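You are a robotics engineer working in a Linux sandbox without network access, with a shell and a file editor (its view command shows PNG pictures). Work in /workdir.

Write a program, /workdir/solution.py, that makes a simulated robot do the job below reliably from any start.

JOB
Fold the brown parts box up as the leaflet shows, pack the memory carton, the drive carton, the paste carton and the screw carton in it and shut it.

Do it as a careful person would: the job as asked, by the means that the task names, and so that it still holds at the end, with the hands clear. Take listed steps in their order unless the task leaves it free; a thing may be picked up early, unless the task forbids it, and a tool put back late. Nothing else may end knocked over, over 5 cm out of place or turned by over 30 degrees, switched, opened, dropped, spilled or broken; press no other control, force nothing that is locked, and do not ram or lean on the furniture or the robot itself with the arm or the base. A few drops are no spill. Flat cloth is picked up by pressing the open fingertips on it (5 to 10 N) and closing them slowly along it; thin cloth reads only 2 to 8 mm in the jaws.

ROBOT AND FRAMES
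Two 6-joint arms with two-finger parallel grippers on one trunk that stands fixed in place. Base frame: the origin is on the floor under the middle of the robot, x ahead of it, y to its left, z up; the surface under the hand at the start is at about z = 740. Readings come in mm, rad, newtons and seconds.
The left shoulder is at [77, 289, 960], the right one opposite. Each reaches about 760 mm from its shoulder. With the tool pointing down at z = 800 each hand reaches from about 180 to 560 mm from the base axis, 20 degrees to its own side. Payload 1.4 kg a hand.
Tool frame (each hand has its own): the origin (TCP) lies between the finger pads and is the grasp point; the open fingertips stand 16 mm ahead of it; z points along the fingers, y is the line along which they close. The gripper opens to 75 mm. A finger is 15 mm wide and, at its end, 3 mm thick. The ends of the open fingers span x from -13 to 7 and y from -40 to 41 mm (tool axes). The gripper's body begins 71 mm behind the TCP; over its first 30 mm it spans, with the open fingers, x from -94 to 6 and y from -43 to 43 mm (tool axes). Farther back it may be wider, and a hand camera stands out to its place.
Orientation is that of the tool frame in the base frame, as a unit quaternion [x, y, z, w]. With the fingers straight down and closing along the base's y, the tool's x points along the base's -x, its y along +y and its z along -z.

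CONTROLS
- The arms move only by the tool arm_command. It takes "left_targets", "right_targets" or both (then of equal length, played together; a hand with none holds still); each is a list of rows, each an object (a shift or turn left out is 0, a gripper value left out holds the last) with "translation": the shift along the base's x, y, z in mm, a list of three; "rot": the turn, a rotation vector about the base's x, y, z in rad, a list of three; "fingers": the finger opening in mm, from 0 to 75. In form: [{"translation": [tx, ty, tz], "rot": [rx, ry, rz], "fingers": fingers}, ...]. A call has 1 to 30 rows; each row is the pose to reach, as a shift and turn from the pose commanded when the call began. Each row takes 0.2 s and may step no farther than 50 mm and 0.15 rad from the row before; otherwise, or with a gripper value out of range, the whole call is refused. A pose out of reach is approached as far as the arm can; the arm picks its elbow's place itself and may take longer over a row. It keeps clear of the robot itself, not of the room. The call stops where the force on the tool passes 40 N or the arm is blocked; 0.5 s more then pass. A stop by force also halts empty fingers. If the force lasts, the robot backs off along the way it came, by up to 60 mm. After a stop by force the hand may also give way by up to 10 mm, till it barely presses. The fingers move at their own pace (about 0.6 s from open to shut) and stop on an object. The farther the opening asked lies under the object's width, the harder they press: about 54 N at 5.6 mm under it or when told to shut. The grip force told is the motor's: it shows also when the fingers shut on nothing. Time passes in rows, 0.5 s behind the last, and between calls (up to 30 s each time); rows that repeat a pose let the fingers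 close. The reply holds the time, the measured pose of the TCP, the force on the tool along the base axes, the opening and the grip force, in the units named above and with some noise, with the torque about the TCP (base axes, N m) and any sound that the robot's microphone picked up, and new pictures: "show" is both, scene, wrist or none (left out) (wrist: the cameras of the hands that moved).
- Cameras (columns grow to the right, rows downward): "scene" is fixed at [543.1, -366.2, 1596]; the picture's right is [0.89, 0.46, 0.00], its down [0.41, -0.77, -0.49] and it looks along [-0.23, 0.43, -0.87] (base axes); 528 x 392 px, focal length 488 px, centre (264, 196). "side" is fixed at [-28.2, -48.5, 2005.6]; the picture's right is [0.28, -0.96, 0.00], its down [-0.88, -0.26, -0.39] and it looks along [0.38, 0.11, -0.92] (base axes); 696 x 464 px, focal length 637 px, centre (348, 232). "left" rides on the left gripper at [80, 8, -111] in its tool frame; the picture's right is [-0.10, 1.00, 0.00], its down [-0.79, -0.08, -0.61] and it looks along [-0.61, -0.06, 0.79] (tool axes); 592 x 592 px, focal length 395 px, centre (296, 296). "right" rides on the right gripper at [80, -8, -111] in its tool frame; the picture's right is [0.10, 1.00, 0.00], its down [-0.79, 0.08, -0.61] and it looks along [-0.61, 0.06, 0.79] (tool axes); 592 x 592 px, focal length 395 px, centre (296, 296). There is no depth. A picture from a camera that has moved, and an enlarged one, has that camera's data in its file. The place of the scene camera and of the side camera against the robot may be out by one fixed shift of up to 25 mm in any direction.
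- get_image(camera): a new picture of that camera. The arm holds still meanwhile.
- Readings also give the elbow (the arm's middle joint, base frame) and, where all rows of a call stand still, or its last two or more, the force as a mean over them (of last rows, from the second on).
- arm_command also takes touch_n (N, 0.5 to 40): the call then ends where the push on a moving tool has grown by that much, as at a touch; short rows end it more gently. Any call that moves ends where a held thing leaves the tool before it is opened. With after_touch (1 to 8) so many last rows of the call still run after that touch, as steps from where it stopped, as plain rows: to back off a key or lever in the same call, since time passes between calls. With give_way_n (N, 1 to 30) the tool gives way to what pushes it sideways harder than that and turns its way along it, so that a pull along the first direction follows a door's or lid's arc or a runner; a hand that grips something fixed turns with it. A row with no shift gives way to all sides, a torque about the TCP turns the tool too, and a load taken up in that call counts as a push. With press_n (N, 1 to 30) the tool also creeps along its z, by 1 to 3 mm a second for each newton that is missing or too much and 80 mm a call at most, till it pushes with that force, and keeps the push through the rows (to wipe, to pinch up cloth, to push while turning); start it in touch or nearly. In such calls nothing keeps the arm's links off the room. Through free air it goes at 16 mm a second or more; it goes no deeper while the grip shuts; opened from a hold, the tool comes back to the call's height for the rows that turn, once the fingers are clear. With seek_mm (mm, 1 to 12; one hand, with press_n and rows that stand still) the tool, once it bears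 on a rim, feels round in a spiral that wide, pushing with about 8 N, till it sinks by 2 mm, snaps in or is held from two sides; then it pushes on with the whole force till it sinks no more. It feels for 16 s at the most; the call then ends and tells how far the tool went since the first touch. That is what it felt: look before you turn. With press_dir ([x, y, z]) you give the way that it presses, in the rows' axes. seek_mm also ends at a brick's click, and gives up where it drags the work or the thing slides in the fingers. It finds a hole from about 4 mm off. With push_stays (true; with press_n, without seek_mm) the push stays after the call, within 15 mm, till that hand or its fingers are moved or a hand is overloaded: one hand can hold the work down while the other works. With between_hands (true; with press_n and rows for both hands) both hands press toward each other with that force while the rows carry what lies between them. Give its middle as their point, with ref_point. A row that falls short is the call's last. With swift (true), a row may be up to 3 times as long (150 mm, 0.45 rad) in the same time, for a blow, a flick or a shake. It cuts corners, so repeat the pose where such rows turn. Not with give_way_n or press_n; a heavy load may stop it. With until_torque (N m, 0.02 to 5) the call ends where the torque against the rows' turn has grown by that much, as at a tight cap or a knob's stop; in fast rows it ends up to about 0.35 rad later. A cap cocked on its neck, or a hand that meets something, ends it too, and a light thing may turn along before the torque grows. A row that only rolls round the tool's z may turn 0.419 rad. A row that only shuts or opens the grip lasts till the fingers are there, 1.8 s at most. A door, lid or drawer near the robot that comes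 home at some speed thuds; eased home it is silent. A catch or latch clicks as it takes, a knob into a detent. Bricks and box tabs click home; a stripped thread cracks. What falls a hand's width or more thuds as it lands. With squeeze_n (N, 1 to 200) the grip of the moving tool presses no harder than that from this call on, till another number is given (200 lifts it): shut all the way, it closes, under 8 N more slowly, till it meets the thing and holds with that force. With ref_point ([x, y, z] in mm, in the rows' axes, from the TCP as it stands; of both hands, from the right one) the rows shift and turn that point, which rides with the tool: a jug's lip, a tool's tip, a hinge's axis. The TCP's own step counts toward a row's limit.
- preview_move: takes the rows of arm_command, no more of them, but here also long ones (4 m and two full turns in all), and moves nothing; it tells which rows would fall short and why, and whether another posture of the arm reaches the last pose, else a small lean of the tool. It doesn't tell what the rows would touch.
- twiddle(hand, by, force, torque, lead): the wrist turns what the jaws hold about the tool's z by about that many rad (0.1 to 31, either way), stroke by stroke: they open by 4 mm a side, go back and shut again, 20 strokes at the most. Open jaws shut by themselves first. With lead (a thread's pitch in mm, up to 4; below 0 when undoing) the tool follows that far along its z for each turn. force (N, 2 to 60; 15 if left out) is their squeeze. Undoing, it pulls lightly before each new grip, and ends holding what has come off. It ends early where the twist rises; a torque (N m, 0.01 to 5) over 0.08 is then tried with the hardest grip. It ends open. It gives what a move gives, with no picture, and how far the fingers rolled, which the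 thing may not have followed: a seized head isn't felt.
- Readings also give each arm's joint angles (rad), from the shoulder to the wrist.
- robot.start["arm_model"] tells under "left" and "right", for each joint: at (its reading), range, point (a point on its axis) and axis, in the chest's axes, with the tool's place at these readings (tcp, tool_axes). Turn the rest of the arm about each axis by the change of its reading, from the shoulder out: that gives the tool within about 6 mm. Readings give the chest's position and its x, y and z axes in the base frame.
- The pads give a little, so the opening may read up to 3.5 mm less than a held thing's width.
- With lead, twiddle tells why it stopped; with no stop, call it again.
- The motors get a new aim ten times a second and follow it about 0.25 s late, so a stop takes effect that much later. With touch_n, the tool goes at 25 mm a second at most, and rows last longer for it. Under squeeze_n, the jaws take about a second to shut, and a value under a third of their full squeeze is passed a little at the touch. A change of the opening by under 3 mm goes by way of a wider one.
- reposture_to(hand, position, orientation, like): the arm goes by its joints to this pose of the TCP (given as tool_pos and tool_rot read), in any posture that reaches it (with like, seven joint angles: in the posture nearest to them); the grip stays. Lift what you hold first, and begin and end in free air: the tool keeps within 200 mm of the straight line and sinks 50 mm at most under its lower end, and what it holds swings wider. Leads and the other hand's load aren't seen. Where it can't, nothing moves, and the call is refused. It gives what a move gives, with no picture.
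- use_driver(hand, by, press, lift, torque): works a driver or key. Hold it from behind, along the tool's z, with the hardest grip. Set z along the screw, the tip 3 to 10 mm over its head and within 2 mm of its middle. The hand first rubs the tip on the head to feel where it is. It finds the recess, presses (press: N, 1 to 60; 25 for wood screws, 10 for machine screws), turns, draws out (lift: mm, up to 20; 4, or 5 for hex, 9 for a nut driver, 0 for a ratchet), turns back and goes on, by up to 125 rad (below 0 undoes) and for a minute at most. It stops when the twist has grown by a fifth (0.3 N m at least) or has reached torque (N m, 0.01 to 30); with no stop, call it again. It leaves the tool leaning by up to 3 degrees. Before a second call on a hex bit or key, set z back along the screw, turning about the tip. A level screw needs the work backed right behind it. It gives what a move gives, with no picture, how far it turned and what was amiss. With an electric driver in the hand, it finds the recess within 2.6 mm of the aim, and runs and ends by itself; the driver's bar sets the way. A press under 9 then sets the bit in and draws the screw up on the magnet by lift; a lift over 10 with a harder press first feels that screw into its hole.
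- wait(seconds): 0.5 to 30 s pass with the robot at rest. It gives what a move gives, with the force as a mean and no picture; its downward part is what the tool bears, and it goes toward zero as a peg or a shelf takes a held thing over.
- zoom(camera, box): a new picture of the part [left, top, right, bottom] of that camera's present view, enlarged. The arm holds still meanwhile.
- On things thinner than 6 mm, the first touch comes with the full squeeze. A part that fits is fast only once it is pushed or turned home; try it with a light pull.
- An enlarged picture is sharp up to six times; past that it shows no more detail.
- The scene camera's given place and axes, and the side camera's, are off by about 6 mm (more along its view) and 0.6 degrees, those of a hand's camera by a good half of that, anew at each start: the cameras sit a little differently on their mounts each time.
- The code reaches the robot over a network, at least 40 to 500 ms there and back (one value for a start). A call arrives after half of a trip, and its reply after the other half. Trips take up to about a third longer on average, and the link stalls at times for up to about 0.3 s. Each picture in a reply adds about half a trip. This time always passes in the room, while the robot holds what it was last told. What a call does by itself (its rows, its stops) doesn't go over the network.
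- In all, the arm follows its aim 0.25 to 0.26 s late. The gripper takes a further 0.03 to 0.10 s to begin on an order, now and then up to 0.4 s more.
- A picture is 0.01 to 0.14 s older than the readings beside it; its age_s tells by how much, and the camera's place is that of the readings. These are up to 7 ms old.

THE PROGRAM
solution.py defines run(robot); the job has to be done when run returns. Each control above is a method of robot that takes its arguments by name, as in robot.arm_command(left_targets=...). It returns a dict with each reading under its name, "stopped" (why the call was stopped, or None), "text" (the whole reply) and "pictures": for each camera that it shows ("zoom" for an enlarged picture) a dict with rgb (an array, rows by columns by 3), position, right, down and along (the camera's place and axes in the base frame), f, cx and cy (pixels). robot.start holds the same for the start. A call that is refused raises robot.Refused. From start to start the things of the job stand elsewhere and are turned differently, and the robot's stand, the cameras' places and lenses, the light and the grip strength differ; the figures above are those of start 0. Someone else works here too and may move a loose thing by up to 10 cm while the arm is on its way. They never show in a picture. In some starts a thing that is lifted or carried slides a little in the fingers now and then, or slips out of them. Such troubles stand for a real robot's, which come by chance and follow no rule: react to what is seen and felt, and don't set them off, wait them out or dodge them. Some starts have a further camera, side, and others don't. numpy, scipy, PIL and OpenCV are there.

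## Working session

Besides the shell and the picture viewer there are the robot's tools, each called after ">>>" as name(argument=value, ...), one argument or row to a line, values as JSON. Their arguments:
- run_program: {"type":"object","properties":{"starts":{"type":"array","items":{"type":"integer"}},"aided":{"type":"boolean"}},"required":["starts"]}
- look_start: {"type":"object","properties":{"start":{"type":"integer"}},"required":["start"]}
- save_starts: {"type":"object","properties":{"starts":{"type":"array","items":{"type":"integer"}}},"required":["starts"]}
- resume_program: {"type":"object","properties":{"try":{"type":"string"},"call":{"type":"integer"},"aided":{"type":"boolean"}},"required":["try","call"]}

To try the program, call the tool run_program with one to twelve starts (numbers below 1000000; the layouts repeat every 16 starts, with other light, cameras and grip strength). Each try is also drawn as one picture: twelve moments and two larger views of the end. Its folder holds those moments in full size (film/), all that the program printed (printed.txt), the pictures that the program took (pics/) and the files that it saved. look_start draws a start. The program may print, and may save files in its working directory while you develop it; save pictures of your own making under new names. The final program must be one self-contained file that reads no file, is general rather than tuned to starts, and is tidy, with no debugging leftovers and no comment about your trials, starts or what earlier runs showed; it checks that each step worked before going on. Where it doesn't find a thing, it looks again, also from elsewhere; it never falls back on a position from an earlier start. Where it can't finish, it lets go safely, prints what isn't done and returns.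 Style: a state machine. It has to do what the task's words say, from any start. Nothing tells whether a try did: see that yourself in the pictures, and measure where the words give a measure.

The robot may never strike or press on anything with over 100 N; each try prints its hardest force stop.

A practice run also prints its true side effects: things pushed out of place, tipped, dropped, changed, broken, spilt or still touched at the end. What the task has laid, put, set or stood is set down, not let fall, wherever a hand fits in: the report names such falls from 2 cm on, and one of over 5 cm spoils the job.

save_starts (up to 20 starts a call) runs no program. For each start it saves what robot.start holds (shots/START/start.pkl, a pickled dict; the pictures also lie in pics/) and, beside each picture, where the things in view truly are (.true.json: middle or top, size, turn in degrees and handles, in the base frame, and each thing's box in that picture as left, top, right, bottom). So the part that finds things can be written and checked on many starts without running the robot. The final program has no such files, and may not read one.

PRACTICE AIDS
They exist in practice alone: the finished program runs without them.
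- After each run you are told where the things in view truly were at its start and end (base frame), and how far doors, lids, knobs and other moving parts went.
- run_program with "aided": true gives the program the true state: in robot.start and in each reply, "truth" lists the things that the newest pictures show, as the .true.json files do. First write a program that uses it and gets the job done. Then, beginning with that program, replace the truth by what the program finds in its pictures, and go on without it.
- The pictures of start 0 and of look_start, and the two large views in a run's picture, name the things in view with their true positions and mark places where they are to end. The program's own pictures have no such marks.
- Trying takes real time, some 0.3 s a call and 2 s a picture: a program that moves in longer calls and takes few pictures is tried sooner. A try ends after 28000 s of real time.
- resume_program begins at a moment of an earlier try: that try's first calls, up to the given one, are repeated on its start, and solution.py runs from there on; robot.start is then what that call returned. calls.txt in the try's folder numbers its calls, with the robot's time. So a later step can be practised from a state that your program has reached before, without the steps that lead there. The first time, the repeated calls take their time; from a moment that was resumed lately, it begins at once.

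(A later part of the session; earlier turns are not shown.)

```bash
cd /workdir && cat src/i_pack.py src/j_job.py
```

```text
# ---------------------------------------------------------------- moving the cartons

# A way to take hold of a carton: the tool's pose in the carton's frame, the carton's width between
# the fingers, and how good the hold is.
Grip = namedtuple("Grip", "pose across merit")


class Packer:
    """Moves the cartons with the right hand: out of the folding's way, into reach, and into the box."""

    LEEWAY = 2.5  # the least gap between the gripper and anything else

    def __init__(self, rig, box, table, cartons, eyes):
        self.rig, self.box, self.table, self.cartons, self.eyes = rig, box, table, cartons, eyes
        self.arm = rig.arms["right"]

    def resting(self, place):
        """The pose of a carton at a place, which may be on the box's floor."""
        return on_table(*place) @ pose(CARD * Z * self.box.has(place))

    def obstacles(self, carton):
        """A function that tells how far points are from all that stands on the table but this carton."""
        card = self.box.cloud()
        card = cKDTree(apply(self.box.pose, card[card[:, 2] > 5]))
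        things = [self.table] + [other for other in self.cartons if other is not carton and other.place is not None]
        return lambda points: np.min([card.query(points, distance_upper_bound=30)[0] - CARD / 2]
                                     + [thing.gaps(points) for thing in things], axis=0)

    def in_the_way(self, points, margin=0.0):
        """Which points lie where the blank will pass on its way to the bench, or where the hands fold it."""
        box = self.box
        there = vec(*box.bench[:2], box.place[2])
        places = np.r_[np.linspace(box.place, there, 12), np.linspace(there, box.bench, 6)]
        swept = cKDTree(np.concatenate([apply(on_table(*place), EDGE_POINTS)[:, :2] for place in places]))
        aside, ahead = np.abs(points[..., 0] - box.bench[0]) - margin, box.bench[1] - points[..., 1] - margin
        return ((swept.query(points[..., :2], distance_upper_bound=30)[0] < 8 + margin)
                | (aside < 100) & (ahead < 195) | (aside < 165) & (ahead < 135))

    def blocking(self):
        return [carton for carton in self.cartons
                if carton.place is None or self.in_the_way(carton.footprints([carton.place])).any()]

    def leeway(self, tool, opening, gaps, room=0.1):
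        """How near the gripper comes to anything at a pose and over it; 0 if it can't get there."""
        farther = pose(8 * level(heading(tool[:3, 3] - self.arm.base)) + 15 * Z) @ tool
        if min(self.arm.room(tool), self.arm.room(farther) + 0.05) < room:
            return 0.0
        cloud = apply(tool, gripper_cloud(opening))
        camera = apply(tool, gripper_solids(opening)[-1])
        return min(gaps(np.r_[cloud, cloud[::4] + 65 * Z]).min(), camera[:, 2].min() - TABLE_Z - 12)

    @staticmethod
    def holds(carton, leans=(-12, 0, 10, 20, 28, 35), yaws=(0, 180, 90, -90), backs=(0, 12)):
        """Ways to take a carton between the fingers, in the middle or somewhat toward the hand's back."""
        length, width, height = carton.size
        return [Grip(tip_at(max(11.5, height - 10) * Z - back * level(yaw), attitude(yaw, lean, yaw), (0, 0, TIP - 5)),
                     across, -abs(lean - 8) / 8 - across / 10 - back / 8)
                for yaw in yaws for across in [length if yaw % 180 else width] if across < 50
                for lean in leans for back in backs if back < length / 4]

    def plan_transfer(self, carton, goals, gaps):
        """The first of the goals to which the carton can be lifted, with the best grip; or None."""
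        start = self.resting(carton.place)
        grips = [(self.leeway(start @ grip.pose, grip.across + 18, gaps), grip) for grip in self.holds(carton)]
        grips = [(leeway, grip) for leeway, grip in grips if leeway > self.LEEWAY]
        for goal in goals if grips else ():
            plans = []
            for place in (goal, goal + 180 * Z):
                for taking, grip in grips:
                    tool = self.resting(place) @ grip.pose
                    setting = self.leeway(tool, grip.across + 7, gaps)
                    if setting > 0 and self.leeway(tool, grip.across, gaps) > self.LEEWAY:
                        plans.append((grip.merit + min(taking, 8) + min(setting, 8) - tool[:3, 0] @ level(40), grip, place))
            if plans:
                return max(plans, key=lambda plan: plan[0])[1:]
        return None

    def plan_drag(self, carton, goals, gaps):
        """The first of the goals to which the shut fingertips can draw the carton, with their pose; or None."""
        length, _, height = carton.size
        touches = [tip_at(apply(carton.pose, (along, 0, height)), attitude(yaw, lean, yaw), (6, 0, TIP))
                   for lean in (12, 25, 35, 41, 47, 52) for along in (0, length / 2 - 13, 13 - length / 2)
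                   for yaw in heading(carton.place - self.arm.base) + vec(5, 25, -15, 50, -35)]
        touches = [touch for touch in touches if self.leeway(touch, 0, gaps) > self.LEEWAY][:6]
        for goal in goals if touches and carton.stowed is None else ():
            places = np.linspace(carton.place, goal, 12)
            passing = gaps(carton.footprints(places)).min(1)
            for touch in touches if passing[1:].min() >= min(6, passing[0] + 0.1) else ():
                grip = Grip(inverse(carton.pose) @ touch, 0, 0)
                if all(self.leeway(on_table(*place) @ grip.pose, 0, gaps) > self.LEEWAY for place in places[2::3]):
                    return grip, goal
        return None

    def is_handy(self, carton, place, gaps):
        """Whether a carton at this place could be gripped in a way that suits the box."""
        return any(self.leeway(on_table(*place) @ grip.pose, grip.across + 18, gaps, 0.17) > self.LEEWAY + 2.5
                   for grip in self.holds(carton, (10, 20), (0, 180), (0,)))

    def free_places(self, carton, yaws, gaps, least):
        """Places for a carton at least that far from where it is or has been, the best first."""
        places = block(np.arange(self.table.edge + 35, 680, 12), np.arange(-290, 0, 10), yaws)
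        ways = [np.linalg.norm((places - former)[:, :2], axis=1) for former in [carton.place] + carton.former]
        prints = carton.footprints(places)
        room = gaps(prints).min(1)
        free = (ways[0] > least) & (np.min(ways, 0) > 18) & (room > 8) & ~self.in_the_way(prints, 10).any(1)
        far = np.linalg.norm(places[:, :2] - self.arm.base[:2], axis=1).clip(430)
        return places[free][np.argsort((0.05 * ways[0] + 0.2 * far - np.minimum(room, 20))[free])]

    def shift(self, carton, least, handy):
        """Move a carton at least that far to a free place, or to a handy one, if there is a way to."""
        gaps = self.obstacles(carton)
        for plan, act, yaws in ((self.plan_transfer, self.transfer, (0, 30, 60, 90)),
                                (self.plan_drag, self.drag, carton.place[2:])):
            found = plan(carton, (place for place in self.free_places(carton, yaws, gaps, least)
                                  if not handy or self.is_handy(carton, place, gaps)), gaps)
            if found:
                carton.former.append(carton.place)
                act(carton, *found)
                return True
        return False

    def make_room(self, carton):
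        """Move a carton to a better place, or else one of those that hem it in."""
        def distance(other):
            return np.linalg.norm(other.place[:2] - carton.place[:2])

        others = sorted((other for other in self.cartons if other is not carton and other.stowed is None), key=distance)
        fresh = [other for other in others if distance(other) < 130 and len(other.former) < len(carton.former)]
        moves = ([(carton, 20, True)] + [(other, 60, True) for other in fresh] + [(carton, 20, False)]
                 + [(other, 60, False) for other in others])
        if not any(self.shift(*move) for move in moves):
            raise Trouble(f"there is no way to get at the {carton.name}")

    def clear(self):
        self.eyes.find_lost_cartons()
        for carton in sorted(self.blocking(), key=lambda carton: carton.place[1])[:1]:
            self.make_room(carton)

    def slot_for(self, carton, gaps):
        """A carton's slot, moved a little if those in the box leave too little room for it and the fingers."""
        u, v, yaw = carton.slot
        grip = self.holds(carton, (22,), (0,), (0,))[0]

        def place(offset):
            return vec(*apply(self.box.pose, offset + (u, v, 0))[:2], self.box.place[2] + yaw)

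        def merit(offset):
            fingers = apply(self.resting(place(offset)) @ grip.pose, gripper_cloud(grip.across + 7))
            return min(gaps(np.r_[fingers, carton.footprints([place(offset)])[0]]).min(), 4) - np.linalg.norm(offset) / 4

        return place(max(block(range(-6, 7, 3), range(-6, 7, 2), (0,)), key=merit))

    def pack(self, carton):
        self.eyes.find_lost_cartons()
        if carton.is_packed():
            return
        gaps = self.obstacles(carton)
        plan = self.plan_transfer(carton, [self.slot_for(carton, gaps)], gaps)
        if plan is None:
            self.make_room(carton)
        else:
            self.transfer(carton, *plan)

    def feel(self, tool, height):
        """Let the fingertips down from a pose onto a surface. Returns how much higher than thought it is."""
        rig, arm = self.rig, self.arm
        spot = min(block((-5, 6), (0,), (TIP,)), key=lambda corner: apply(tool, corner)[2])
        touching = pose((height - apply(tool, spot)[2]) * Z) @ tool
        rig.move({"right": [pose(20 * Z) @ tool]}, step=15)
        rig.move({"right": [touching, arm.pushing(pose(-6 * Z) @ touching, -2.5 * Z, spot)]}, step=6)
        felt = apply(blend(arm.actual, arm.aim, -0.17), spot)[2] - height
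        rig.move({"right": [pose((felt + 6) * Z) @ touching]}, step=8)
        return felt

    def close_in(self, carton, grip, opening):
        """Look at a carton from near by and feel for it. Returns the pose at which the hand meets it."""
        rig, expected = self.rig, carton.place
        hover = max((rig.raised("right", self.resting(expected) @ grip.pose @ pose(-back * Z), up)
                     for back, up in ((65, 40), (30, 65), (0, 80))), key=lambda tool: min(self.arm.room(tool), 0.04))
        rig.travel("right", hover, opening, self.box.clearance("right"))
        if not self.eyes.spot(carton, expected, rig.hand_view("right")):
            raise Trouble(f"the {carton.name} is gone")
        if np.linalg.norm(wrap(carton.place - expected, 180)) > 15:
            raise Trouble(f"the {carton.name} isn't where it was")
        resting = self.resting(expected + wrap(carton.place - expected, 180))
        sight = apply(resting, Z * carton.size) - (self.arm.actual @ self.arm.mount)[:3, 3]
        rig.travel("right", rig.raised("right", resting @ grip.pose, 62), opening, 0)
        carton.place = carton.stowed = None
        felt = self.feel(resting @ grip.pose, resting[2, 3] + (0 if opening else carton.size[2]))
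        if felt > 9:
            raise Trouble(f"the fingers came down on something by the {carton.name}")
        return pose(sight * felt / sight[2]) @ resting @ grip.pose

    def check_arrival(self, carton, goal):
        self.rig.lift("right", 55)
        if not self.eyes.spot(carton, goal):
            raise Trouble(f"the {carton.name} isn't where it was put")

    def transfer(self, carton, grip, goal):
        """Lift a carton, carry it as low as may be and set it down."""
        rig, setting = self.rig, self.resting(goal) @ grip.pose
        taking = self.close_in(carton, grip, grip.across + 18)
        rig.move({"right": [taking]})
        rig.move({"right": [0]}, squeeze_n=25)
        if abs(self.arm.width + 1 - grip.across) > 4:
            raise Trouble(f"the fingers missed the {carton.name}")

        def safely(low):
            tips = apply(low, [FINGERTIPS])
            to_box = np.linalg.norm((np.abs(apply(inverse(self.box.pose), tips)[0, :2]) - (87, 72)).clip(0))
            nearest = min(self.table.distances_at(tips)[1][0], to_box if self.box.angles["front wall"] > 45 else np.inf)
            return rig.raised("right", low, np.interp(nearest, (65, 110), (34, 0)))

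        begin, end = (rig.raised("right", low, 32) for low in (taking, setting))
        way = [safely(low) for low in [begin] + rig.swing_way("right", begin, end)]
        try:
            rig.move({"right": [pose(10 * Z) @ taking] + way + [pose(20 * Z) @ setting]}, step=20, laden=True)
        except Trouble:
            if self.arm.width > grip.across - 5:
                rig.travel("right", taking, height=80)
            raise
        rig.move({"right": [pose(-Z) @ setting]}, step=5, laden=True)
        rig.move({"right": [grip.across + 7]}, squeeze_n=FULL_GRIP)
        self.check_arrival(carton, goal)

    def drag(self, carton, grip, goal):
        """Draw a carton over the table under the shut fingertips."""
        rig, end = self.rig, on_table(*goal) @ grip.pose
        begin = self.close_in(carton, grip, 0)
        end[2, 3] = begin[2, 3]
        onward = unit(end[:3, 3] - begin[:3, 3])
        begin = pose(-3 * onward) @ begin
        rig.move({"right": [pose(6 * Z) @ begin, begin, self.arm.pushing(begin, -5 * Z)]}, step=6)
        rig.move({"right": [self.arm.pushing(tool, 1.5 * onward - 5 * Z) for tool in (begin, end)]}, step=11)
        self.check_arrival(carton, goal)


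# ---------------------------------------------------------------- the job

# A state acts, and looks at the panels that it works on, until its goal is reached or its tries are used up.
State = namedtuple("State", "goal reached act tries panels", defaults=[()])


class Job:
    """The state machine."""

    def __init__(self, robot):
        self.rig, self.box, self.table = Rig(robot), Box(), Table()
        self.cartons = [Carton("memory carton", "green", (76, 38, 18), (28, 24, 0)),
                        Carton("drive carton", "blue", (60, 36, 18), (-42, 28, 90)),
                        Carton("paste carton", "orange", (72, 26, 20), (-28, -27, 0)),
                        Carton("screw carton", "white", (46, 34, 20), (42, -27, 90))]
        self.eyes = Eyes(self.rig, self.box, self.table, self.cartons)
        self.folder = Folder(self.rig, self.box, self.eyes)
        self.packer = Packer(self.rig, self.box, self.table, self.cartons, self.eyes)
        self.mishaps = Trouble, robot.Refused
        self.calibrated = False
        self.current = 0

    def states(self):
        box, folder, packer = self.box, self.folder, self.packer

        def bend(goal, name, least, act, tries):
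            ears = [other for other, panel in PANELS.items() if panel[0] == name and "ear" in other]
            return State(f"{goal} the {name}", lambda: box.angles[name] >= least, partial(act, name), tries, [name] + ears)

        def pack(carton):
            return State(f"pack the {carton.name}", carton.is_packed, partial(packer.pack, carton), 9)

        sides, wings = ["left side", "right side"], ["left lid wing", "right lid wing"]
        return [
            State("find the things", lambda: box.bench is not None, self.survey, 3),
            State("clear room for folding", lambda: not packer.blocking(), packer.clear, 12),
            State("lay the blank straight", box.is_at_bench, folder.bring_to_bench, 8),
            State("measure the hands against the blank", lambda: self.calibrated, self.calibrate, 3),
            *(bend("loosen", name, 5, folder.pry, 12) for name in ["wall top"] + sides),
            *(bend("raise", name, 84, folder.raise_panel, 6) for name in sides),
            *(bend("fold in", f"{side} {end} ear", least, folder.fold_ear, 4)
              for end, least in (("back", 78), ("front", 85)) for side in HANDS),
            State("raise the front wall", self.front_wall_is_ready, folder.raise_front_wall, 6, ["front wall"] + sides),
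            State("roll in the inner wall", self.front_wall_is_rolled, folder.roll_front_wall, 4, ["front wall"]),
            State("lock the tabs", self.tabs_are_locked, folder.lock_tabs, 5, ["front wall"]),
            State("bring the lid into reach", lambda: box.bench[1] == PACK_Y and box.is_at_bench(), self.change_bench, 5),
            *(bend("loosen", name, 5, folder.pry, 12) for name in wings + ["lid flap"]),
            *(bend("crease", name, 90, folder.raise_panel, 6) for name in wings),
            bend("crease", "lid flap", 45, folder.raise_panel, 6),
            State("raise the back wall", lambda: box.angles["back wall"] >= 39, folder.raise_back_wall, 5, ["back wall"]),
            *map(pack, self.cartons),
            State("shut the lid", lambda: box.angles["lid"] >= 85, folder.shut, 4, ["back wall", "lid flap"]),
        ]

    def survey(self):
        """Find the blank, the cartons and the table's edge, and choose where to fold."""
        self.eyes.find_blank()
        self.eyes.calibrate(5)
        self.eyes.find_lost_cartons()
        bench = vec(np.clip(self.table.edge + 145, 385, 436), FOLD_Y, 0)
        farthest = tip_at((123, 50, 30), astride(0, 1, CREASES["right side"].lean, 6))
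        while self.rig.arms["left"].room(on_table(*bench) @ farthest) < 0.05 and bench[0] > 385:
            bench[0] -= 2
        self.box.bench = bench

    def calibrate(self):
        self.calibrated = self.eyes.calibrate(7)

    def change_bench(self):
        self.box.bench[1] = PACK_Y
        self.folder.bring_to_bench()

    def front_wall_is_ready(self):
        angles = self.box.angles
        return angles["front wall"] >= 18 and min(angles["left side"], angles["right side"]) >= 84.5

    def front_wall_is_rolled(self):
        return self.box.angles["front wall"] > 80 and (self.box.curl > 120 or self.rig.clicks > 0)

    def tabs_are_locked(self):
        if self.rig.clicks >= 2 and self.front_wall_is_rolled():
            self.box.lock()
        return self.box.locked

    def let_go(self):
        """Open whatever grips, ease off and rise."""
        for side in HANDS[::-1]:
            arm = self.rig.arms[side]
            with suppress(*self.mishaps):
                if arm.width > arm.opening + 1.5:
                    self.rig.move({side: [(arm.actual, min(75, arm.width + 12))]}, rest=2, squeeze_n=FULL_GRIP)
                if arm.actual[2, 3] < TABLE_Z + 130:
                    self.rig.lift(side, 15)

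    def guarded(self, state, action):
        """Do something. If it goes wrong, say so and let go."""
        try:
            action()
        except self.mishaps as mishap:
            print(f"While trying to {state.goal}: {mishap}")
            self.let_go()
            return False
        return True

    def attempt(self, state):
        """Act, and look at what came of it. Returns whether the look could be had."""
        astray = self.calibrated and not self.box.is_at_bench(2.2)
        self.guarded(state, self.folder.bring_to_bench if astray else state.act)
        return any(self.guarded(state, partial(self.eyes.look, state.panels)) for _ in range(3))

    def run(self):
        states = self.states()
        while self.current < len(states):
            state, tries = states[self.current], 0
            while not state.reached():
                self.folder.tries = tries
                if tries == state.tries or not self.attempt(state):
                    print("Not done: " + ", ".join(state.goal for state in states[self.current:]))
                    return
                tries += 1
            self.current += 1
        print("The box is folded, packed and shut.")


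def run(robot):
    Job(robot).run()
```

```bash
cd /workdir && cat src/dev.py exp/aid.py go.sh ed.py sum.sh seg.sh; cat dry.py dryp.py; ls runs | tail -20; df -h /workdir | tail -1
```

```text
# ---- development helpers
import pickle, base64, traceback, time
from scipy.optimize import nnls
np.set_printoptions(precision=1, suppress=True, linewidth=200)
LOG=open('log.txt','w')
def log(*a): print(*a,file=LOG,flush=True)
SHORT={'left side':'LS','right side':'RS','left front ear':'LF','right front ear':'RF','left back ear':'LB','right back ear':'RB','front wall':'FW','wall top':'WT','inner wall':'IW','back wall':'BW','lid':'LID','lid flap':'FL','left lid wing':'LW','right lid wing':'RW'}
def _cyl(a,b,r):
    z=unit(b-a);x=unit(np.cross(z,[.3,.5,.8]));y=np.cross(z,x);t=np.arange(10)*36
    c=r*(cosd(t)[:,None]*x+sind(t)[:,None]*y); return np.r_[a+c,b+c]
def _solids(a,q,w):
    P,T=a.skeleton(q); g=gripper_solids(w); n=vec(math.sin(q[0]),math.cos(q[0]),0); d=unit(P[3]-P[2]); x5=-np.cross(n,d); p5=P[3]+39.5*x5
    return {'f1':apply(T,np.concatenate(g[:4])),'f2':apply(T,np.concatenate(g[4:8])),'body':apply(T,g[9]),
     'mot':_cyl(apply(T,(-44.5,0,-82)),apply(T,(-44.5,0,-190)),29),'j5':_cyl(p5-5*x5,p5+55*x5,32),'j4':_cyl(P[2]-35*n,P[2]+35*n,31),
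     'br':np.r_[_cyl(p5-5*x5,p5+20*x5,30),_cyl(P[2]-30*n,P[2]+30*n,25)],'fore':_cyl(P[1],P[2],36),'cam':_cyl(apply(T,(-15,0,-112)),apply(T,(95,0,-118)),12)}
def _dist(A,B):
    M=np.r_[np.c_[A.T,-B.T],[np.r_[np.ones(len(A)),np.zeros(len(B))]*1e4],[np.r_[np.zeros(len(A)),np.ones(len(B))]*1e4]]; c=A.mean(0); M[:3,:len(A)]-=c[:,None]; M[:3,len(A):]+=c[:,None]
    return nnls(M,vec(0,0,0,1e4,1e4))[1]
def _gap(SA,SB):
    c=sorted((np.linalg.norm(A[:,None]-B[None],axis=2).min()-(100 if 'fore' in (a,b) else 0),a,b) for a,A in SA.items() for b,B in SB.items())[:24]
    return min((round(_dist(SA[a],SB[b])),a,b) for _,a,b in c)
def _felt(a,cmd,rd):
    q=a.joints(rd); w=1/vec(1,1.2,1,.1,.1,.05)
    return np.linalg.lstsq(a.slopes(q,FINGERTIPS).T/1000*w[:,None],(a.joints(cmd)-q)*a.STIFFNESS*w*vec(1,1,1,1,1,1),rcond=None)[0]
def _i(v): return '('+','.join(f'{x:.0f}' for x in v)+')'
def _f(v): return '('+','.join(f'{x:.1f}' for x in v)+')'
class Spy:
    def __init__(s,robot): s.r=robot; s.start=robot.start; s.Refused=robot.Refused; s.n=0; s.clock=0; s.truth={}; s.rig=None; s.box=None; s.quiet=False; s.fresh=set()
    def __getattr__(s,name):
        def call(**kw):
            r=getattr(s.r,name)(**kw); s.n+=1; s.last=r; s.clock=r.get('clock',s.clock)
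            if name=='arm_command':
                for h in HANDS:
                    if h+'_targets' in kw and s.rig and not s.quiet:
                        a=s.rig.arms[h]; w=kw[h+'_targets'][-1]; c=pose(a.commanded[:3,3]+w['translation'],from_rotvec(w['rot'])@a.commanded[:3,:3])
                        rd=pose(r[h+'_tool_pos'],Rotation.from_quat(r[h+'_tool_rot']).as_matrix())
                        t=apply(a.true_pose(a.joints(rd)),(0,0,TIP))
                        if s.box: t=apply(inverse(s.box()),t)
                        log(f" #{s.n} {r['clock']:.0f}s {h[0]} tip{_f(t)} lag{_i(rd[:3,3]-c[:3,3])} F{_i(r[h+'_force'])} g{r[h+'_grip_width']}/{r[h+'_grip_force']:.0f} dz{a.true_pose(a.joints(rd))[2,1]*r[h+'_grip_width']:.1f}")
                for l in r['text'].split('\n'):
                    if not l.startswith(('clock','left_','right_','chest','left joints','right joints','hardest','stops so')): log(f'   !#{s.n}',l[:170])
            if r.get('pictures') and r.get('truth'):
                for t in r['truth']: s.truth[t['name'].replace('brown parts box ','')]=t; s.fresh.add(t['name'].replace('brown parts box ',''))
                now={t['name'][16:]:t['now'] for t in r['truth'] if 'now' in t}
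                if not s.quiet: log(f' #{s.n} T',*[f"{v}={now[k]:.0f}" for k,v in SHORT.items() if abs(now.get(k,0))>1.5],*[_i(t['centre']+[t['yaw'],t['tilt']]) for t in r['truth'] if t['name']=='brown parts box'])
            return r
        return call
    def peek(s,cam,c,P,size):
        d=np.asarray(P,float)-c['position']; z=d@c['along']
        x=c['cx']+c['f']*(d@c['right'])/z; y=c['cy']+c['f']*(d@c['down'])/z; w=size*c['f']/z/2; hh=w*c['cy']/c['cx']
        r=s.zoom(camera=cam,box=[max(0,int(x-w)),max(0,int(y-hh)),int(min(2*c['cx'],x+w)),int(min(2*c['cy'],y+hh))])
        cv2.imwrite(f'p{s.n:03d}.jpg',r['pictures']['zoom']['rgb'][...,::-1]); return r
def save_state(job,spy):
    import zlib
    seen={}
    def plain(o):
        if o is spy: return ('spy',)
        if type(o).__name__ in globals() and hasattr(o,'__dict__'):
            if id(o) in seen: return ('ref',id(o))
            seen[id(o)]=1; return ('obj',type(o).__name__,id(o),{k:None if k in('fit','mishaps') else plain(v) for k,v in o.__dict__.items() if not callable(v)})
        return {k:plain(v) for k,v in o.items()} if isinstance(o,dict) else [plain(v) for v in o] if isinstance(o,list) else o
    open(f'state_{spy.n}.pkl','wb').write(zlib.compress(pickle.dumps((plain(job),spy.n,spy.truth))))
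def load_state(spy):
    import zlib
    made={}
    def build(o):
        if isinstance(o,tuple) and o and isinstance(o[0],str):
            if o[0]=='spy': return spy
            if o[0]=='ref': return made[o[1]]
            if o[0]=='obj':
                x=made[o[2]]=object.__new__(globals()[o[1]]); x.__dict__.update({k:build(v) for k,v in o[3].items()}); return x
        return {k:build(v) for k,v in o.items()} if isinstance(o,dict) else [build(v) for v in o] if isinstance(o,list) else o
    d,spy.n,spy.truth=pickle.loads(zlib.decompress(base64.b64decode(STATE))); job=build(d); spy.rig=job.rig; job.mishaps=Trouble,spy.Refused
    return job
def keep(spy,tag,views,**more):
    D=[dict(jpg=cv2.imencode('.jpg',v.rgb,[1,96,cv2.IMWRITE_JPEG_SAMPLING_FACTOR,cv2.IMWRITE_JPEG_SAMPLING_FACTOR_444])[1],clear=cv2.imencode('.png',v.clear)[1],pose=v.pose,f=v.f,centre=v.centre,side=v.side) for v in views]
    pickle.dump(dict(views=D,truth=dict(spy.truth),fresh=set(spy.fresh),**more),open(f'd_{spy.n:04d}_{tag}.pkl','wb'))
def true_box(spy):
    t=spy.truth; b=t['brown parts box']
    a=[np.array(x['axis']) for k,x in t.items() if k in spy.fresh and k in('front wall','back wall','lid','wall top','lid flap','inner wall')]
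    return vec(*b['centre'][:2],heading(a[0]*np.sign(a[0][0])) if a else b['yaw']),{k:t[k]['now'] for k in SHORT if k in t}
def show(ang): return ' '.join(f'{v}={ang[k]:.0f}' for k,v in SHORT.items() if abs(ang.get(k,0))>2)
def run(robot):
    cv2.setNumThreads(1)
    spy=Spy(robot); spy.quiet=True; aided='truth' in robot.start
    if STATE: j=load_state(spy)
    else: j=Job(spy); spy.rig=j.rig; j.off=np.zeros(3)
    spy.box=lambda:j.box.pose
    real_look=Eyes.look
    def look(e,worked=()):
        for h in HANDS[::-1]: e.retire(h)
        spy.fresh=set(); spy.quiet=True; before=(e.box.place.copy(),dict(e.box.angles))
        if aided and worked: e.rig.scene_view(apply(e.box.pose,(70,100 if j.current>15 else 30,0)),230)
        t0=time.process_time(); real_look(e,worked); more=''; p=ang=None
        if aided:
            p,ang=true_box(spy)
            if j.current in(0,3): j.off=turn(Z,-p[2])@(e.box.place-p); log('off',j.off,e.misfits,*[a.errors for a in e.rig.arms.values()],*[six_of(f) for f in e.fixes.values()])
            p=p+turn(Z,p[2])@j.off; d=e.box.place-p
            more=' '.join([f"{SHORT[k]}~{v:.0f}" for k,v in ang.items() if k in spy.fresh and abs(e.box.angles[k]-v)>(2 if k in worked else 4.5)]+['@~'+_i(d)]*int(abs(d).max()>2.5))
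        keep(spy,'box',e.fit.views,before=before,place=p,angles=ang,goal=j.goal,worked=worked,edge=j.table.edge,found=(e.box.place.copy(),dict(e.box.angles)))
        log(f"#{spy.n} {spy.clock:.0f}s",j.goal,'->',e.box.place,show(e.box.angles),f'q{e.fit.quality:.2f} t{time.process_time()-t0:.0f}',more)
    Eyes.look=look
    real_find=Carton.find
    def find(c,views,centre,reach):
        r=real_find(c,views,centre,reach); t=spy.truth.get(c.name)
        if len(views)==1 or c is j.cartons[-1]: keep(spy,'carton' if len(views)==1 else 'table',views,name=c.name,centre=centre,reach=reach,place=j.box.place.copy(),angles=dict(j.box.angles))
        log(f' c#{spy.n}',c.name[:5],_i(c.place) if r else None,f'{c.misfit:.1f}',_i(c.size) if c.size[2]>21 else '',*(['true',_i(t['centre']+[t['yaw'],t['tilt']])] if t else [])); return r
    Carton.find=find
    for k in('transfer','drag'):
        def f(P,c,g,goal,k=k,real=getattr(Packer,k)):
            t=P.resting(goal)@g.pose; log(f" c#{spy.n} {k} {c.name[:5]} to {_i(goal)} y{heading(-t[:3,0]):.0f} l{np.degrees(np.arccos(-t[2,2])):.0f}"); real(P,c,g,goal)
        setattr(Packer,k,f)
    real_feel=Packer.feel
    def feel(P,t,h): r=real_feel(P,t,h); log(f' c felt {r:.1f}'); return r
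    Packer.feel=feel
    mv=Rig.move
    def peek(h):
        if PEEK and PEEK in j.goal: cam='side' if 'side' in j.cams else 'scene'; spy.peek(cam,j.cams[cam],.7*apply(j.rig.arms[h].actual,FINGERTIPS)+.3*j.box.pose[:3,3],200)
    def move(r,ways,step=35.,**k):
        mv(r,ways,step,**k); spy.h=list(ways)[-1]
        if step<20 and __import__('sys')._getframe(1).f_code.co_name not in('holding','lift','slide'): peek(spy.h)
    Rig.move=move
    if not STATE: j.cams={k:{a:b for a,b in v.items() if a!='rgb'} for k,v in robot.start['pictures'].items()}
    att=Job.attempt
    def attempt(s,state):
        if STOP and STOP in state.goal: raise StopIteration
        s.goal=state.goal; spy.quiet=s.current in(0,3); r=att(s,state); save_state(s,spy)
        if s.current==0: log(' c edge',s.table.edge,'bench',s.box.bench)
        return r
    Job.attempt=attempt
    globals()['print']=lambda *a,**k: __import__('builtins').print(*a,file=LOG,flush=True)
    try:
        if STATE: j.eyes.look()
        j.run()
    except StopIteration: pass
    except Exception: log(traceback.format_exc())
    log('mem',__import__('resource').getrusage(0).ru_maxrss//1000,'cpu',time.process_time())
#!/bin/bash
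# [STOP=goal] [PEEK=goal] go.sh [runPrefix stateN]
cd /workdir; (echo "STOP='$STOP'; PEEK='$PEEK'"; cat exp/aid.py) > exp/x.py; ./build.sh exp/x.py ${1:+$(ls runs/$1*/state_$2.pkl)}
def sub(f,a,b,n=1):
    p='/workdir/'+(f if '/' in f else 'src/'+[x for x in __import__('os').listdir('/workdir/src') if x.startswith(f)][0]); s=open(p).read()
    assert s.count(a)>=1,('missing',f,a[:60]); assert n==0 or s.count(a)==n,('count',s.count(a),a[:60])
    open(p,'w').write(s.replace(a,b))
def cut(f,a,z,b):
    """replace from a up to (not including) z"""
    p='/workdir/'+(f if '/' in f else 'src/'+[x for x in __import__('os').listdir('/workdir/src') if x.startswith(f)][0]); s=open(p).read()
    assert s.count(a)==1,('count',s.count(a),a[:60]); i=s.index(a); k=s.index(z,i+len(a)) if z else len(s)
    open(p,'w').write(s[:i]+b+s[k:])
#!/bin/bash
# compact summary of a batch: sum.sh 069 [from call]
cd /workdir; python3 - $@ <<'P'
import sys,glob,re
first=int(sys.argv[2]) if len(sys.argv)>2 else 0
for r in sorted(glob.glob(f'runs/{sys.argv[1]}*/log.txt')):
    print('==',r.split('/')[1],end=' '); old={}; t=0; n=0; last=''; Q=[]
    for l in open(r):
        m=re.match(r'#(\d+) (\d+)s (.*) -> \[(.*?)\] (.*)',l)
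        if m:
            n=int(m[1]); a=dict(x.split('=') for x in m[5].split() if '=' in x); p=[float(x) for x in m[4].split()]; tr=dict(x.split('~') for x in m[5].split() if '~' in x)
            ch=[f'{k}{a.get(k,0)}'+(f'~{tr[k]}' if k in tr else '') for k in {**a,**old,**tr} if k not in'p@t' and (abs(int(a.get(k,0))-int(old.get(k,0)))>3 or k in tr and abs(int(tr[k])-int(old.get('t',{}).get(k,999)))>2)]
            if max(abs(x-y)*w for x,y,w in zip(p,old.get('p',(0,0,0)),(1,1,2)))>4: ch.append('@%.0f,%.0f,%.0f'%tuple(p))
            if '@' in tr: ch.append('~'+tr['@'])
            old=dict(a,p=p,t=tr); t=m[2]; Q+=re.findall(r' q(\S+)',l)
            if n>=first: print(f"{m[1]}{m[3][:2]}:{','.join(ch)}",end=' ')
        elif n>=first and (l.startswith(('While','Not done','The box','   !','mem')) or 'Error' in l):
            s=re.sub('While trying to .*?:','W:',l.strip())[:80 if l[0]!='N' else 40]
            if s[-30:]!=last: print('['+s+']',end=' ')
            last=s[-30:]
    print(t,'s q',min(Q,default=0),max(Q,default=0))
P
#!/bin/bash
awk -v a=$2 -v b=$3 '{n=$1; gsub(/[#!]/,"",n); if(n+0>=a&&n+0<=b) print}' /workdir/runs/$1/log.txt | cut -c1-150
"""dry run of the folding moves on a kinematic mock: reach errors and small arm gaps"""
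from lib import *
import sys,traceback,os
GAPS=int(os.environ.get('GAPS',0)); ERR=pickle.load(open('errors.pkl','rb'))
class Mock:
    Refused=Exception; rig=None; n=0; tag=''; worst={}
    def reply(s,**kw):
        r={'clock':0,'stopped':None,'text':'clock'}; s.n+=1
        P={h:[(pose(a.commanded[:3,3]+t['translation'],from_rotvec(t['rot'])@a.commanded[:3,:3]),t['fingers']) for t in kw.get(h+'_targets',[])] or [(a.commanded,a.opening)] for h,a in s.rig.arms.items()}
        n=max(map(len,P.values())); W=s.worst.setdefault(s.tag,[(999,),9,999,0])
        for k in (list(range(0,n,2))+[n-1])*GAPS:
            S=[]
            for h,a in s.rig.arms.items():
                p,w=P[h][min(k,len(P[h])-1)]; S.append(_solids(a,a.joints(p),w)); W[1]=min(W[1],round(a.room(a.true_pose(a.joints(p))),3)); W[2]=min(W[2],round(min(v[:,2].min() for q,v in S[-1].items() if q[0]!='f')-740))
            W[0]=min(W[0],_gap(*S))
        W[3]+=n
        for h in HANDS:
            c,w=P[h][-1]; r.update({h+'_tool_pos':c[:3,3],h+'_tool_rot':Rotation.from_matrix(c[:3,:3]).as_quat(),h+'_force':[0,0,0],h+'_grip_width':w+(10 if kw.get('squeeze_n')==14 else s.held if kw.get('squeeze_n')==25 else 0),h+'_grip_force':0,h+'_joint angles':[0]*7})
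        return r
    arm_command=zoom=wait=get_image=reply
def go(place,seed):
    m=Mock(); m.worst={}; m.start=start(4); rig=m.rig=Rig(m); box=Box(); eyes=Eyes(rig,box,None,[]); eyes.confirm_box=lambda s:0; f=Folder(rig,box,eyes); box.place=vec(*place)
    if seed is not None:
        for h,a in rig.arms.items(): a.errors=ERR[seed][h]
    def do(tag,act,**ang):
        m.tag=tag
        try: act(); eyes.retire('right'); eyes.retire('left')
        except Trouble as e: print(place,seed,tag,str(e)[-16:],[x.lineno for x in traceback.extract_tb(e.__traceback__) if 'fold' in x.filename]); eyes.retire('right'); eyes.retire('left')
        box.angles.update({k.replace('_',' '):v for k,v in ang.items()})
    do('start',lambda:0); box.place=vec(504,292,-20); box.bench=vec(*place); do('slide',f.bring_to_bench); do('turn',f.bring_to_bench); box.place=vec(*place[:2],20); do('turn2',f.bring_to_bench); box.place=vec(*place)
    for n in ('wall top','left side','right side'): do('pry '+n,lambda:f.pry(n),**{n:10})
    for n in ('left side','right side'): do(n,lambda:f.raise_panel(n),**{n:80})
    for n in ('left back ear','right back ear','left front ear','right front ear'): do(n,lambda:f.fold_ear(n),**{n:90})
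    do('FW',f.raise_front_wall,front_wall=27); do('roll',f.roll_front_wall,front_wall=90,wall_top=81,inner_wall=98)
    do('carry',lambda:f.carry((place[0],50,0)))
    for n in ('left lid wing','right lid wing','lid flap'): do('pry '+n,lambda:f.pry(n),**{n:10})
    for n in ('left lid wing','right lid wing','lid flap'): do(n,lambda:f.raise_panel(n),**{n:58 if 'flap' in n else 96})
    do('lift',f.raise_back_wall,back_wall=28); do('BW',f.raise_back_wall); do('shut',f.shut)
    if GAPS: print(place,seed,'calls',m.n,'rows',sum(w[3] for w in m.worst.values()))
    for t,w in m.worst.items():
        if w[0][0]<42 or w[1]<0.03: print('   ',t,w[0],'room',w[1],'low',w[2])
if __name__=='__main__':
    for p,s in eval(sys.argv[1]) if len(sys.argv)>1 else (((395,160,0),0),((435,160,0),0)): go(p,s)
"""dry run of clearing and packing on all layouts with a synthetic table"""
from dry import *
from lib import _i,_f
L=pickle.load(open('layouts.pkl','rb')); EDGE={5:300,7:300,15:300,3:350,6:350,11:350}
TRAY={5:-230,7:-180,8:-230,9:-180,10:-180,11:-280}
def one(i,seed=0):
    rng=np.random.default_rng(seed*100+i)
    m=Mock(); m.worst={}; m.start=start(4); j=Job(m); m.rig=j.rig; T=L[i]; b=T['brown parts box']; j.box.place=vec(*b['centre'][:2],b['yaw']); tb=j.table; tb.edge=e=EDGE.get(i,250)
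    for h,a in j.rig.arms.items(): a.errors=ERR[i][h] if i in ERR else list(ERR.values())[(i+seed)%len(ERR)][h]
    x,y=np.meshgrid(tb.XS,tb.YS); ty=T['yellow tray']['centre'][1] if 'yellow tray' in T else TRAY[i]
    tb.bare[:]=(x<e+500)&~((abs(x-e-110)<58)&(y<ty+58))&~((abs(x-e-217)<32)&(abs(y-ty+3)<32))&~((x>max(e+305,j.box.place[0]+150))&(y>j.box.place[1]-175))&~((x>e+345)&(y<ty+20))&(y>-340); tb.chart([],[])
    for c in j.cartons: c.place=vec(*T[c.name]['centre'][:2],T[c.name]['yaw'])+(rng.normal(size=3)*(4,4,60 if seed>1 else 1) if seed else 0)
    j.eyes.find_blank=lambda:0; j.eyes.calibrate=lambda n:0; j.rig.hand_view=lambda s:type("V",(),dict(pose=np.eye(4)))(); j.eyes.survey=lambda p:0; j.packer.feel=lambda t,h:(Packer.feel(j.packer,t,h),-3)[1]; j.survey(); o=[]; t0=time.time()
    def find(c,v,centre,r): c.place=np.array(centre); return True
    Carton.find=find; P=j.packer
    for k in ('transfer','drag'):
        def f(c,g,goal,k=k):
            t=P.resting(goal)@g.pose; gp=P.obstacles(c)
            o.append(f"{k[0]}.{c.name[:3]}{_i(goal) if goal[1]<0 else ''}y{heading(-t[:3,0]):.0f}l{np.degrees(np.arccos(-t[2,2])):.0f}"+(f"[{P.leeway(c.pose@g.pose,g.across+18,gp):.0f},{P.leeway(t,g.across+9,gp):.0f}]" if k[0]=='t' else '')); m.held=g.across; getattr(Packer,k)(P,c,g,goal)
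        setattr(P,k,f)
    try:
        j.eyes.retire('right'); j.eyes.retire('left')
        for n in range(9):
            if P.blocking(): P.clear(); j.eyes.retire('right')
        o.append('|'); j.box.bench[1]=50; j.box.place=j.box.bench+(0,-3,0); j.box.angles.update({k:90 for k in j.box.angles}|{'wall top':80,'inner wall':99,'back wall':46,'lid':17,'lid flap':58})
        for c in j.cartons:
            for n in range(9):
                if not c.is_packed(): P.pack(c); j.eyes.retire('right')
            assert c.is_packed(),'stuck'
    except Exception as x: o.append(f'!!! {x} {[q.lineno for q in traceback.extract_tb(x.__traceback__) if "src" in q.filename]}')
    return i,int(j.box.bench[0]),f'{time.time()-t0:.0f}s',*o
if __name__=='__main__':
    for s in eval(sys.argv[1]):
        for i in range(16):
            r=one(i,s)
            if s==0 or '!!!' in r[-1] or len(r)>13: print(s,*r,flush=True)
072_start37
072_start38
072_start39
072_start41
072_start42
072_start46
073_start49
073_start51
073_start54
073_start55
073_start57
073_start58
073_start62
074_start64
074_start65
074_start66
074_start67
074_start70
074_start73
074_start78
/dev/vda        252G  5.7G   76G   7% /
```

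```bash
cd /workdir && cat build.sh lib.py; for r in 64 65 66 67 70 73 78; do grep -h "raise the back wall ->\|shut the lid ->\|crease the lid flap ->" runs/074_start$r/log.txt | cut -c1-200; done; ls runs/074_start64 | head -80 | tr '\n' ' '
```

```text
#!/bin/bash
# build.sh experiment.py [state.pkl]
cd /workdir
cat src/[a-z]_*.py src/dev.py > solution.py
if [ -n "$2" ]; then echo "STATE='$(base64 -w0 $2)'" >> solution.py; else echo "STATE=None" >> solution.py; fi
cat $1 >> solution.py
python3 -m py_compile solution.py
import glob,pickle
for _f_ in sorted(glob.glob('/workdir/src/[a-z]_*.py'))+['/workdir/src/dev.py']: exec(compile(open(_f_).read().replace("open('log.txt','w')","__import__('sys').stdout"),_f_,'exec'))
def start(i): return pickle.load(open(f'/workdir/shots/{i}/start.pkl','rb'))
__all__=[k for k in globals() if not k.startswith('__')]
#407 756s crease the lid flap -> [396.4  54.7  -0.4] LS=90 RS=90 LF=90 RF=90 LB=92 RB=92 FW=90 WT=81 IW=98 FL=57 LW=96 RW=100 q0.55 t1 
#424 788s raise the back wall -> [396.8  52.6  -1.1] LS=90 RS=90 LF=90 RF=90 LB=92 RB=92 FW=90 WT=81 IW=98 BW=25 LID=4 FL=57 LW=96 RW=99 q0.51 t3 BW~29 LID~-1
#439 824s raise the back wall -> [397.2  48.9  -1.8] LS=90 RS=90 LF=90 RF=90 LB=91 RB=90 FW=90 WT=81 IW=98 BW=39 LID=22 FL=52 LW=96 RW=99 q0.49 t3 
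#531 983s shut the lid -> [398.5  51.8  -2.2] LS=90 RS=90 LF=90 RF=90 LB=84 RB=80 FW=90 WT=81 IW=98 BW=90 LID=90 FL=55 LW=111 RW=107 q0.58 t3 LB~90 BW~88 FL~87 LW~96 @~(0,3,0)
#456 849s crease the lid flap -> [392.9  55.5  -0.7] LS=90 RS=90 LF=90 RF=90 LB=90 RB=92 FW=90 WT=81 IW=98 FL=58 LW=96 RW=99 q0.51 t1 
#473 882s raise the back wall -> [393.7  53.   -1.2] LS=90 RS=90 LF=90 RF=90 LB=92 RB=92 FW=90 WT=81 IW=98 BW=30 LID=-3 FL=58 LW=96 RW=98 q0.47 t3 BW~28
#488 919s raise the back wall -> [393.5  49.6  -1.9] LS=90 RS=90 LF=90 RF=90 LB=89 RB=92 FW=90 WT=81 IW=98 BW=45 LID=18 FL=64 LW=96 RW=98 q0.47 t3 FL~57
#595 1100s shut the lid -> [392.9  50.7  -1.5] LS=90 RS=90 LF=90 RF=90 LB=74 RB=78 FW=90 WT=81 IW=98 BW=90 LID=90 FL=61 LW=107 RW=98 q0.55 t3 LB~90 BW~88 FL~87 LW~96
#446 790s crease the lid flap -> [398.4  58.7  -0.5] LS=90 RS=90 LF=90 RF=90 LB=90 RB=92 FW=90 WT=81 IW=98 FL=60 LW=96 RW=98 q0.49 t1 FL~58
#463 820s raise the back wall -> [399.4  56.2  -1.2] LS=90 RS=90 LF=90 RF=90 LB=90 RB=92 FW=90 WT=81 IW=98 BW=30 LID=-3 FL=60 LW=96 RW=98 q0.45 t3 
#478 856s raise the back wall -> [400.6  52.3  -2.7] LS=90 RS=90 LF=90 RF=90 LB=90 RB=92 FW=90 WT=81 IW=98 BW=45 LID=18 FL=60 LW=96 RW=98 q0.44 t3 
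#577 1011s shut the lid -> [401.5  53.1  -2.6] LS=90 RS=90 LF=90 RF=90 LB=77 RB=80 FW=90 WT=81 IW=98 BW=90 LID=90 FL=61 LW=112 RW=107 q0.56 t3 LB~90 BW~88 FL~87 LW~96
#409 766s crease the lid flap -> [436.3  61.3  -0.3] LS=90 RS=90 LF=90 RF=90 LB=91 RB=90 FW=90 WT=81 IW=98 FL=61 LW=96 RW=101 q0.50 t1 FL~58
#426 798s raise the back wall -> [436.3  60.   -0.7] LS=90 RS=90 LF=90 RF=90 LB=91 RB=92 FW=90 WT=81 IW=98 BW=28 FL=59 LW=104 RW=100 q0.48 t3 LW~96
#441 834s raise the back wall -> [436.4  56.6  -2.4] LS=90 RS=90 LF=90 RF=90 LB=92 RB=91 FW=90 WT=81 IW=98 BW=42 LID=21 FL=59 LW=104 RW=100 q0.48 t3 BW~46 LW~96
#534 995s shut the lid -> [438.   59.7  -1.5] LS=90 RS=90 LF=90 RF=90 LB=79 RB=80 FW=90 WT=81 IW=98 BW=90 LID=90 FL=61 LW=115 RW=101 q0.54 t3 LB~90 BW~88 FL~87 LW~96 @~(1,3,0)
#424 805s crease the lid flap -> [434.1  52.3   0.1] LS=90 RS=90 LF=90 RF=90 LB=90 RB=93 FW=90 WT=81 IW=98 FL=56 LW=98 RW=100 q0.55 t1 
#441 838s raise the back wall -> [435.   49.8  -0.8] LS=90 RS=90 LF=90 RF=90 LB=90 RB=92 FW=90 WT=81 IW=98 BW=28 FL=56 LW=96 RW=99 q0.56 t3 
#456 875s raise the back wall -> [435.4  47.   -2.1] LS=90 RS=90 LF=90 RF=90 LB=90 RB=90 FW=90 WT=81 IW=98 BW=45 LID=18 FL=57 LW=95 RW=99 q0.57 t3 
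#588 1098s shut the lid -> [436.9  50.2  -1.8] LS=90 RS=90 LF=90 RF=90 LB=84 RB=76 FW=90 WT=81 IW=98 BW=90 LID=90 FL=56 LW=109 RW=115 q0.59 t3 LB~90 BW~88 FL~87 LW~97 @~(-1,3,1)
#465 800s crease the lid flap -> [399.5  57.6  -0.9] LS=90 RS=90 LF=90 RF=90 LB=89 RB=90 FW=90 WT=81 IW=98 FL=58 LW=96 RW=100 q0.48 t1 FL~55
#482 831s raise the back wall -> [400.4  54.8  -1.6] LS=90 RS=90 LF=90 RF=90 LB=89 RB=90 FW=90 WT=81 IW=98 BW=27 FL=56 LW=96 RW=100 q0.46 t3 
#497 866s raise the back wall -> [400.8  51.8  -1.9] LS=90 RS=90 LF=90 RF=90 LB=88 RB=89 FW=90 WT=81 IW=98 BW=41 LID=21 FL=48 LW=95 RW=100 q0.44 t3 @~(-0,3,-1)
#664 1134s shut the lid -> [402.1  54.3  -1.3] LS=90 RS=90 LF=90 RF=90 LB=84 RB=80 FW=90 WT=81 IW=98 BW=90 LID=87 FL=43 LW=108 RW=98 q0.59 t3 LB~90 BW~88 FL~87 LW~96 @~(0,3,-0)
#439 831s crease the lid flap -> [395.4  54.9  -0.5] LS=90 RS=90 LF=90 RF=90 LB=92 RB=92 FW=90 WT=81 IW=98 FL=59 LW=96 RW=100 q0.50 t1 FL~55
#456 864s raise the back wall -> [396.6  52.7  -1.3] LS=90 RS=90 LF=90 RF=90 LB=92 RB=92 FW=90 WT=81 IW=98 BW=28 FL=57 LW=97 RW=100 q0.47 t3 
#471 901s raise the back wall -> [397.   49.3  -2.6] LS=90 RS=90 LF=90 RF=90 LB=92 RB=91 FW=90 WT=81 IW=98 BW=45 LID=18 FL=58 LW=96 RW=100 q0.50 t3 
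#563 1065s shut the lid -> [398.8  52.8  -1.1] LS=90 RS=90 LF=90 RF=90 LB=92 RB=93 FW=90 WT=81 IW=98 BW=87 LID=94 FL=63 LW=108 RW=102 q0.50 t3 FL~87 LW~96
calls.txt d_0040_table.pkl d_0045_box.pkl d_0056_box.pkl d_0093_box.pkl d_0107_box.pkl d_0122_box.pkl d_0134_box.pkl d_0148_box.pkl d_0166_box.pkl d_0184_box.pkl d_0200_box.pkl d_0216_box.pkl d_0232_box.pkl d_0248_box.pkl d_0270_box.pkl d_0297_box.pkl d_0308_box.pkl d_0325_box.pkl d_0339_box.pkl d_0353_box.pkl d_0371_box.pkl d_0389_box.pkl d_0407_box.pkl d_0424_box.pkl d_0439_box.pkl d_0441_carton.pkl d_0453_carton.pkl d_0457_box.pkl d_0459_carton.pkl d_0471_carton.pkl d_0475_box.pkl d_0477_carton.pkl d_0489_carton.pkl d_0493_box.pkl d_0495_carton.pkl d_0507_carton.pkl d_0511_box.pkl d_0531_box.pkl film film.png log.txt pics printed.txt solution.py state_107.pkl state_122.pkl state_134.pkl state_148.pkl state_166.pkl state_184.pkl state_200.pkl state_216.pkl state_232.pkl state_248.pkl state_270.pkl state_297.pkl state_308.pkl state_325.pkl state_339.pkl state_353.pkl state_371.pkl state_389.pkl state_407.pkl state_424.pkl state_439.pkl state_45.pkl state_457.pkl state_475.pkl state_493.pkl state_511.pkl state_531.pkl state_56.pkl state_93.pkl 
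```

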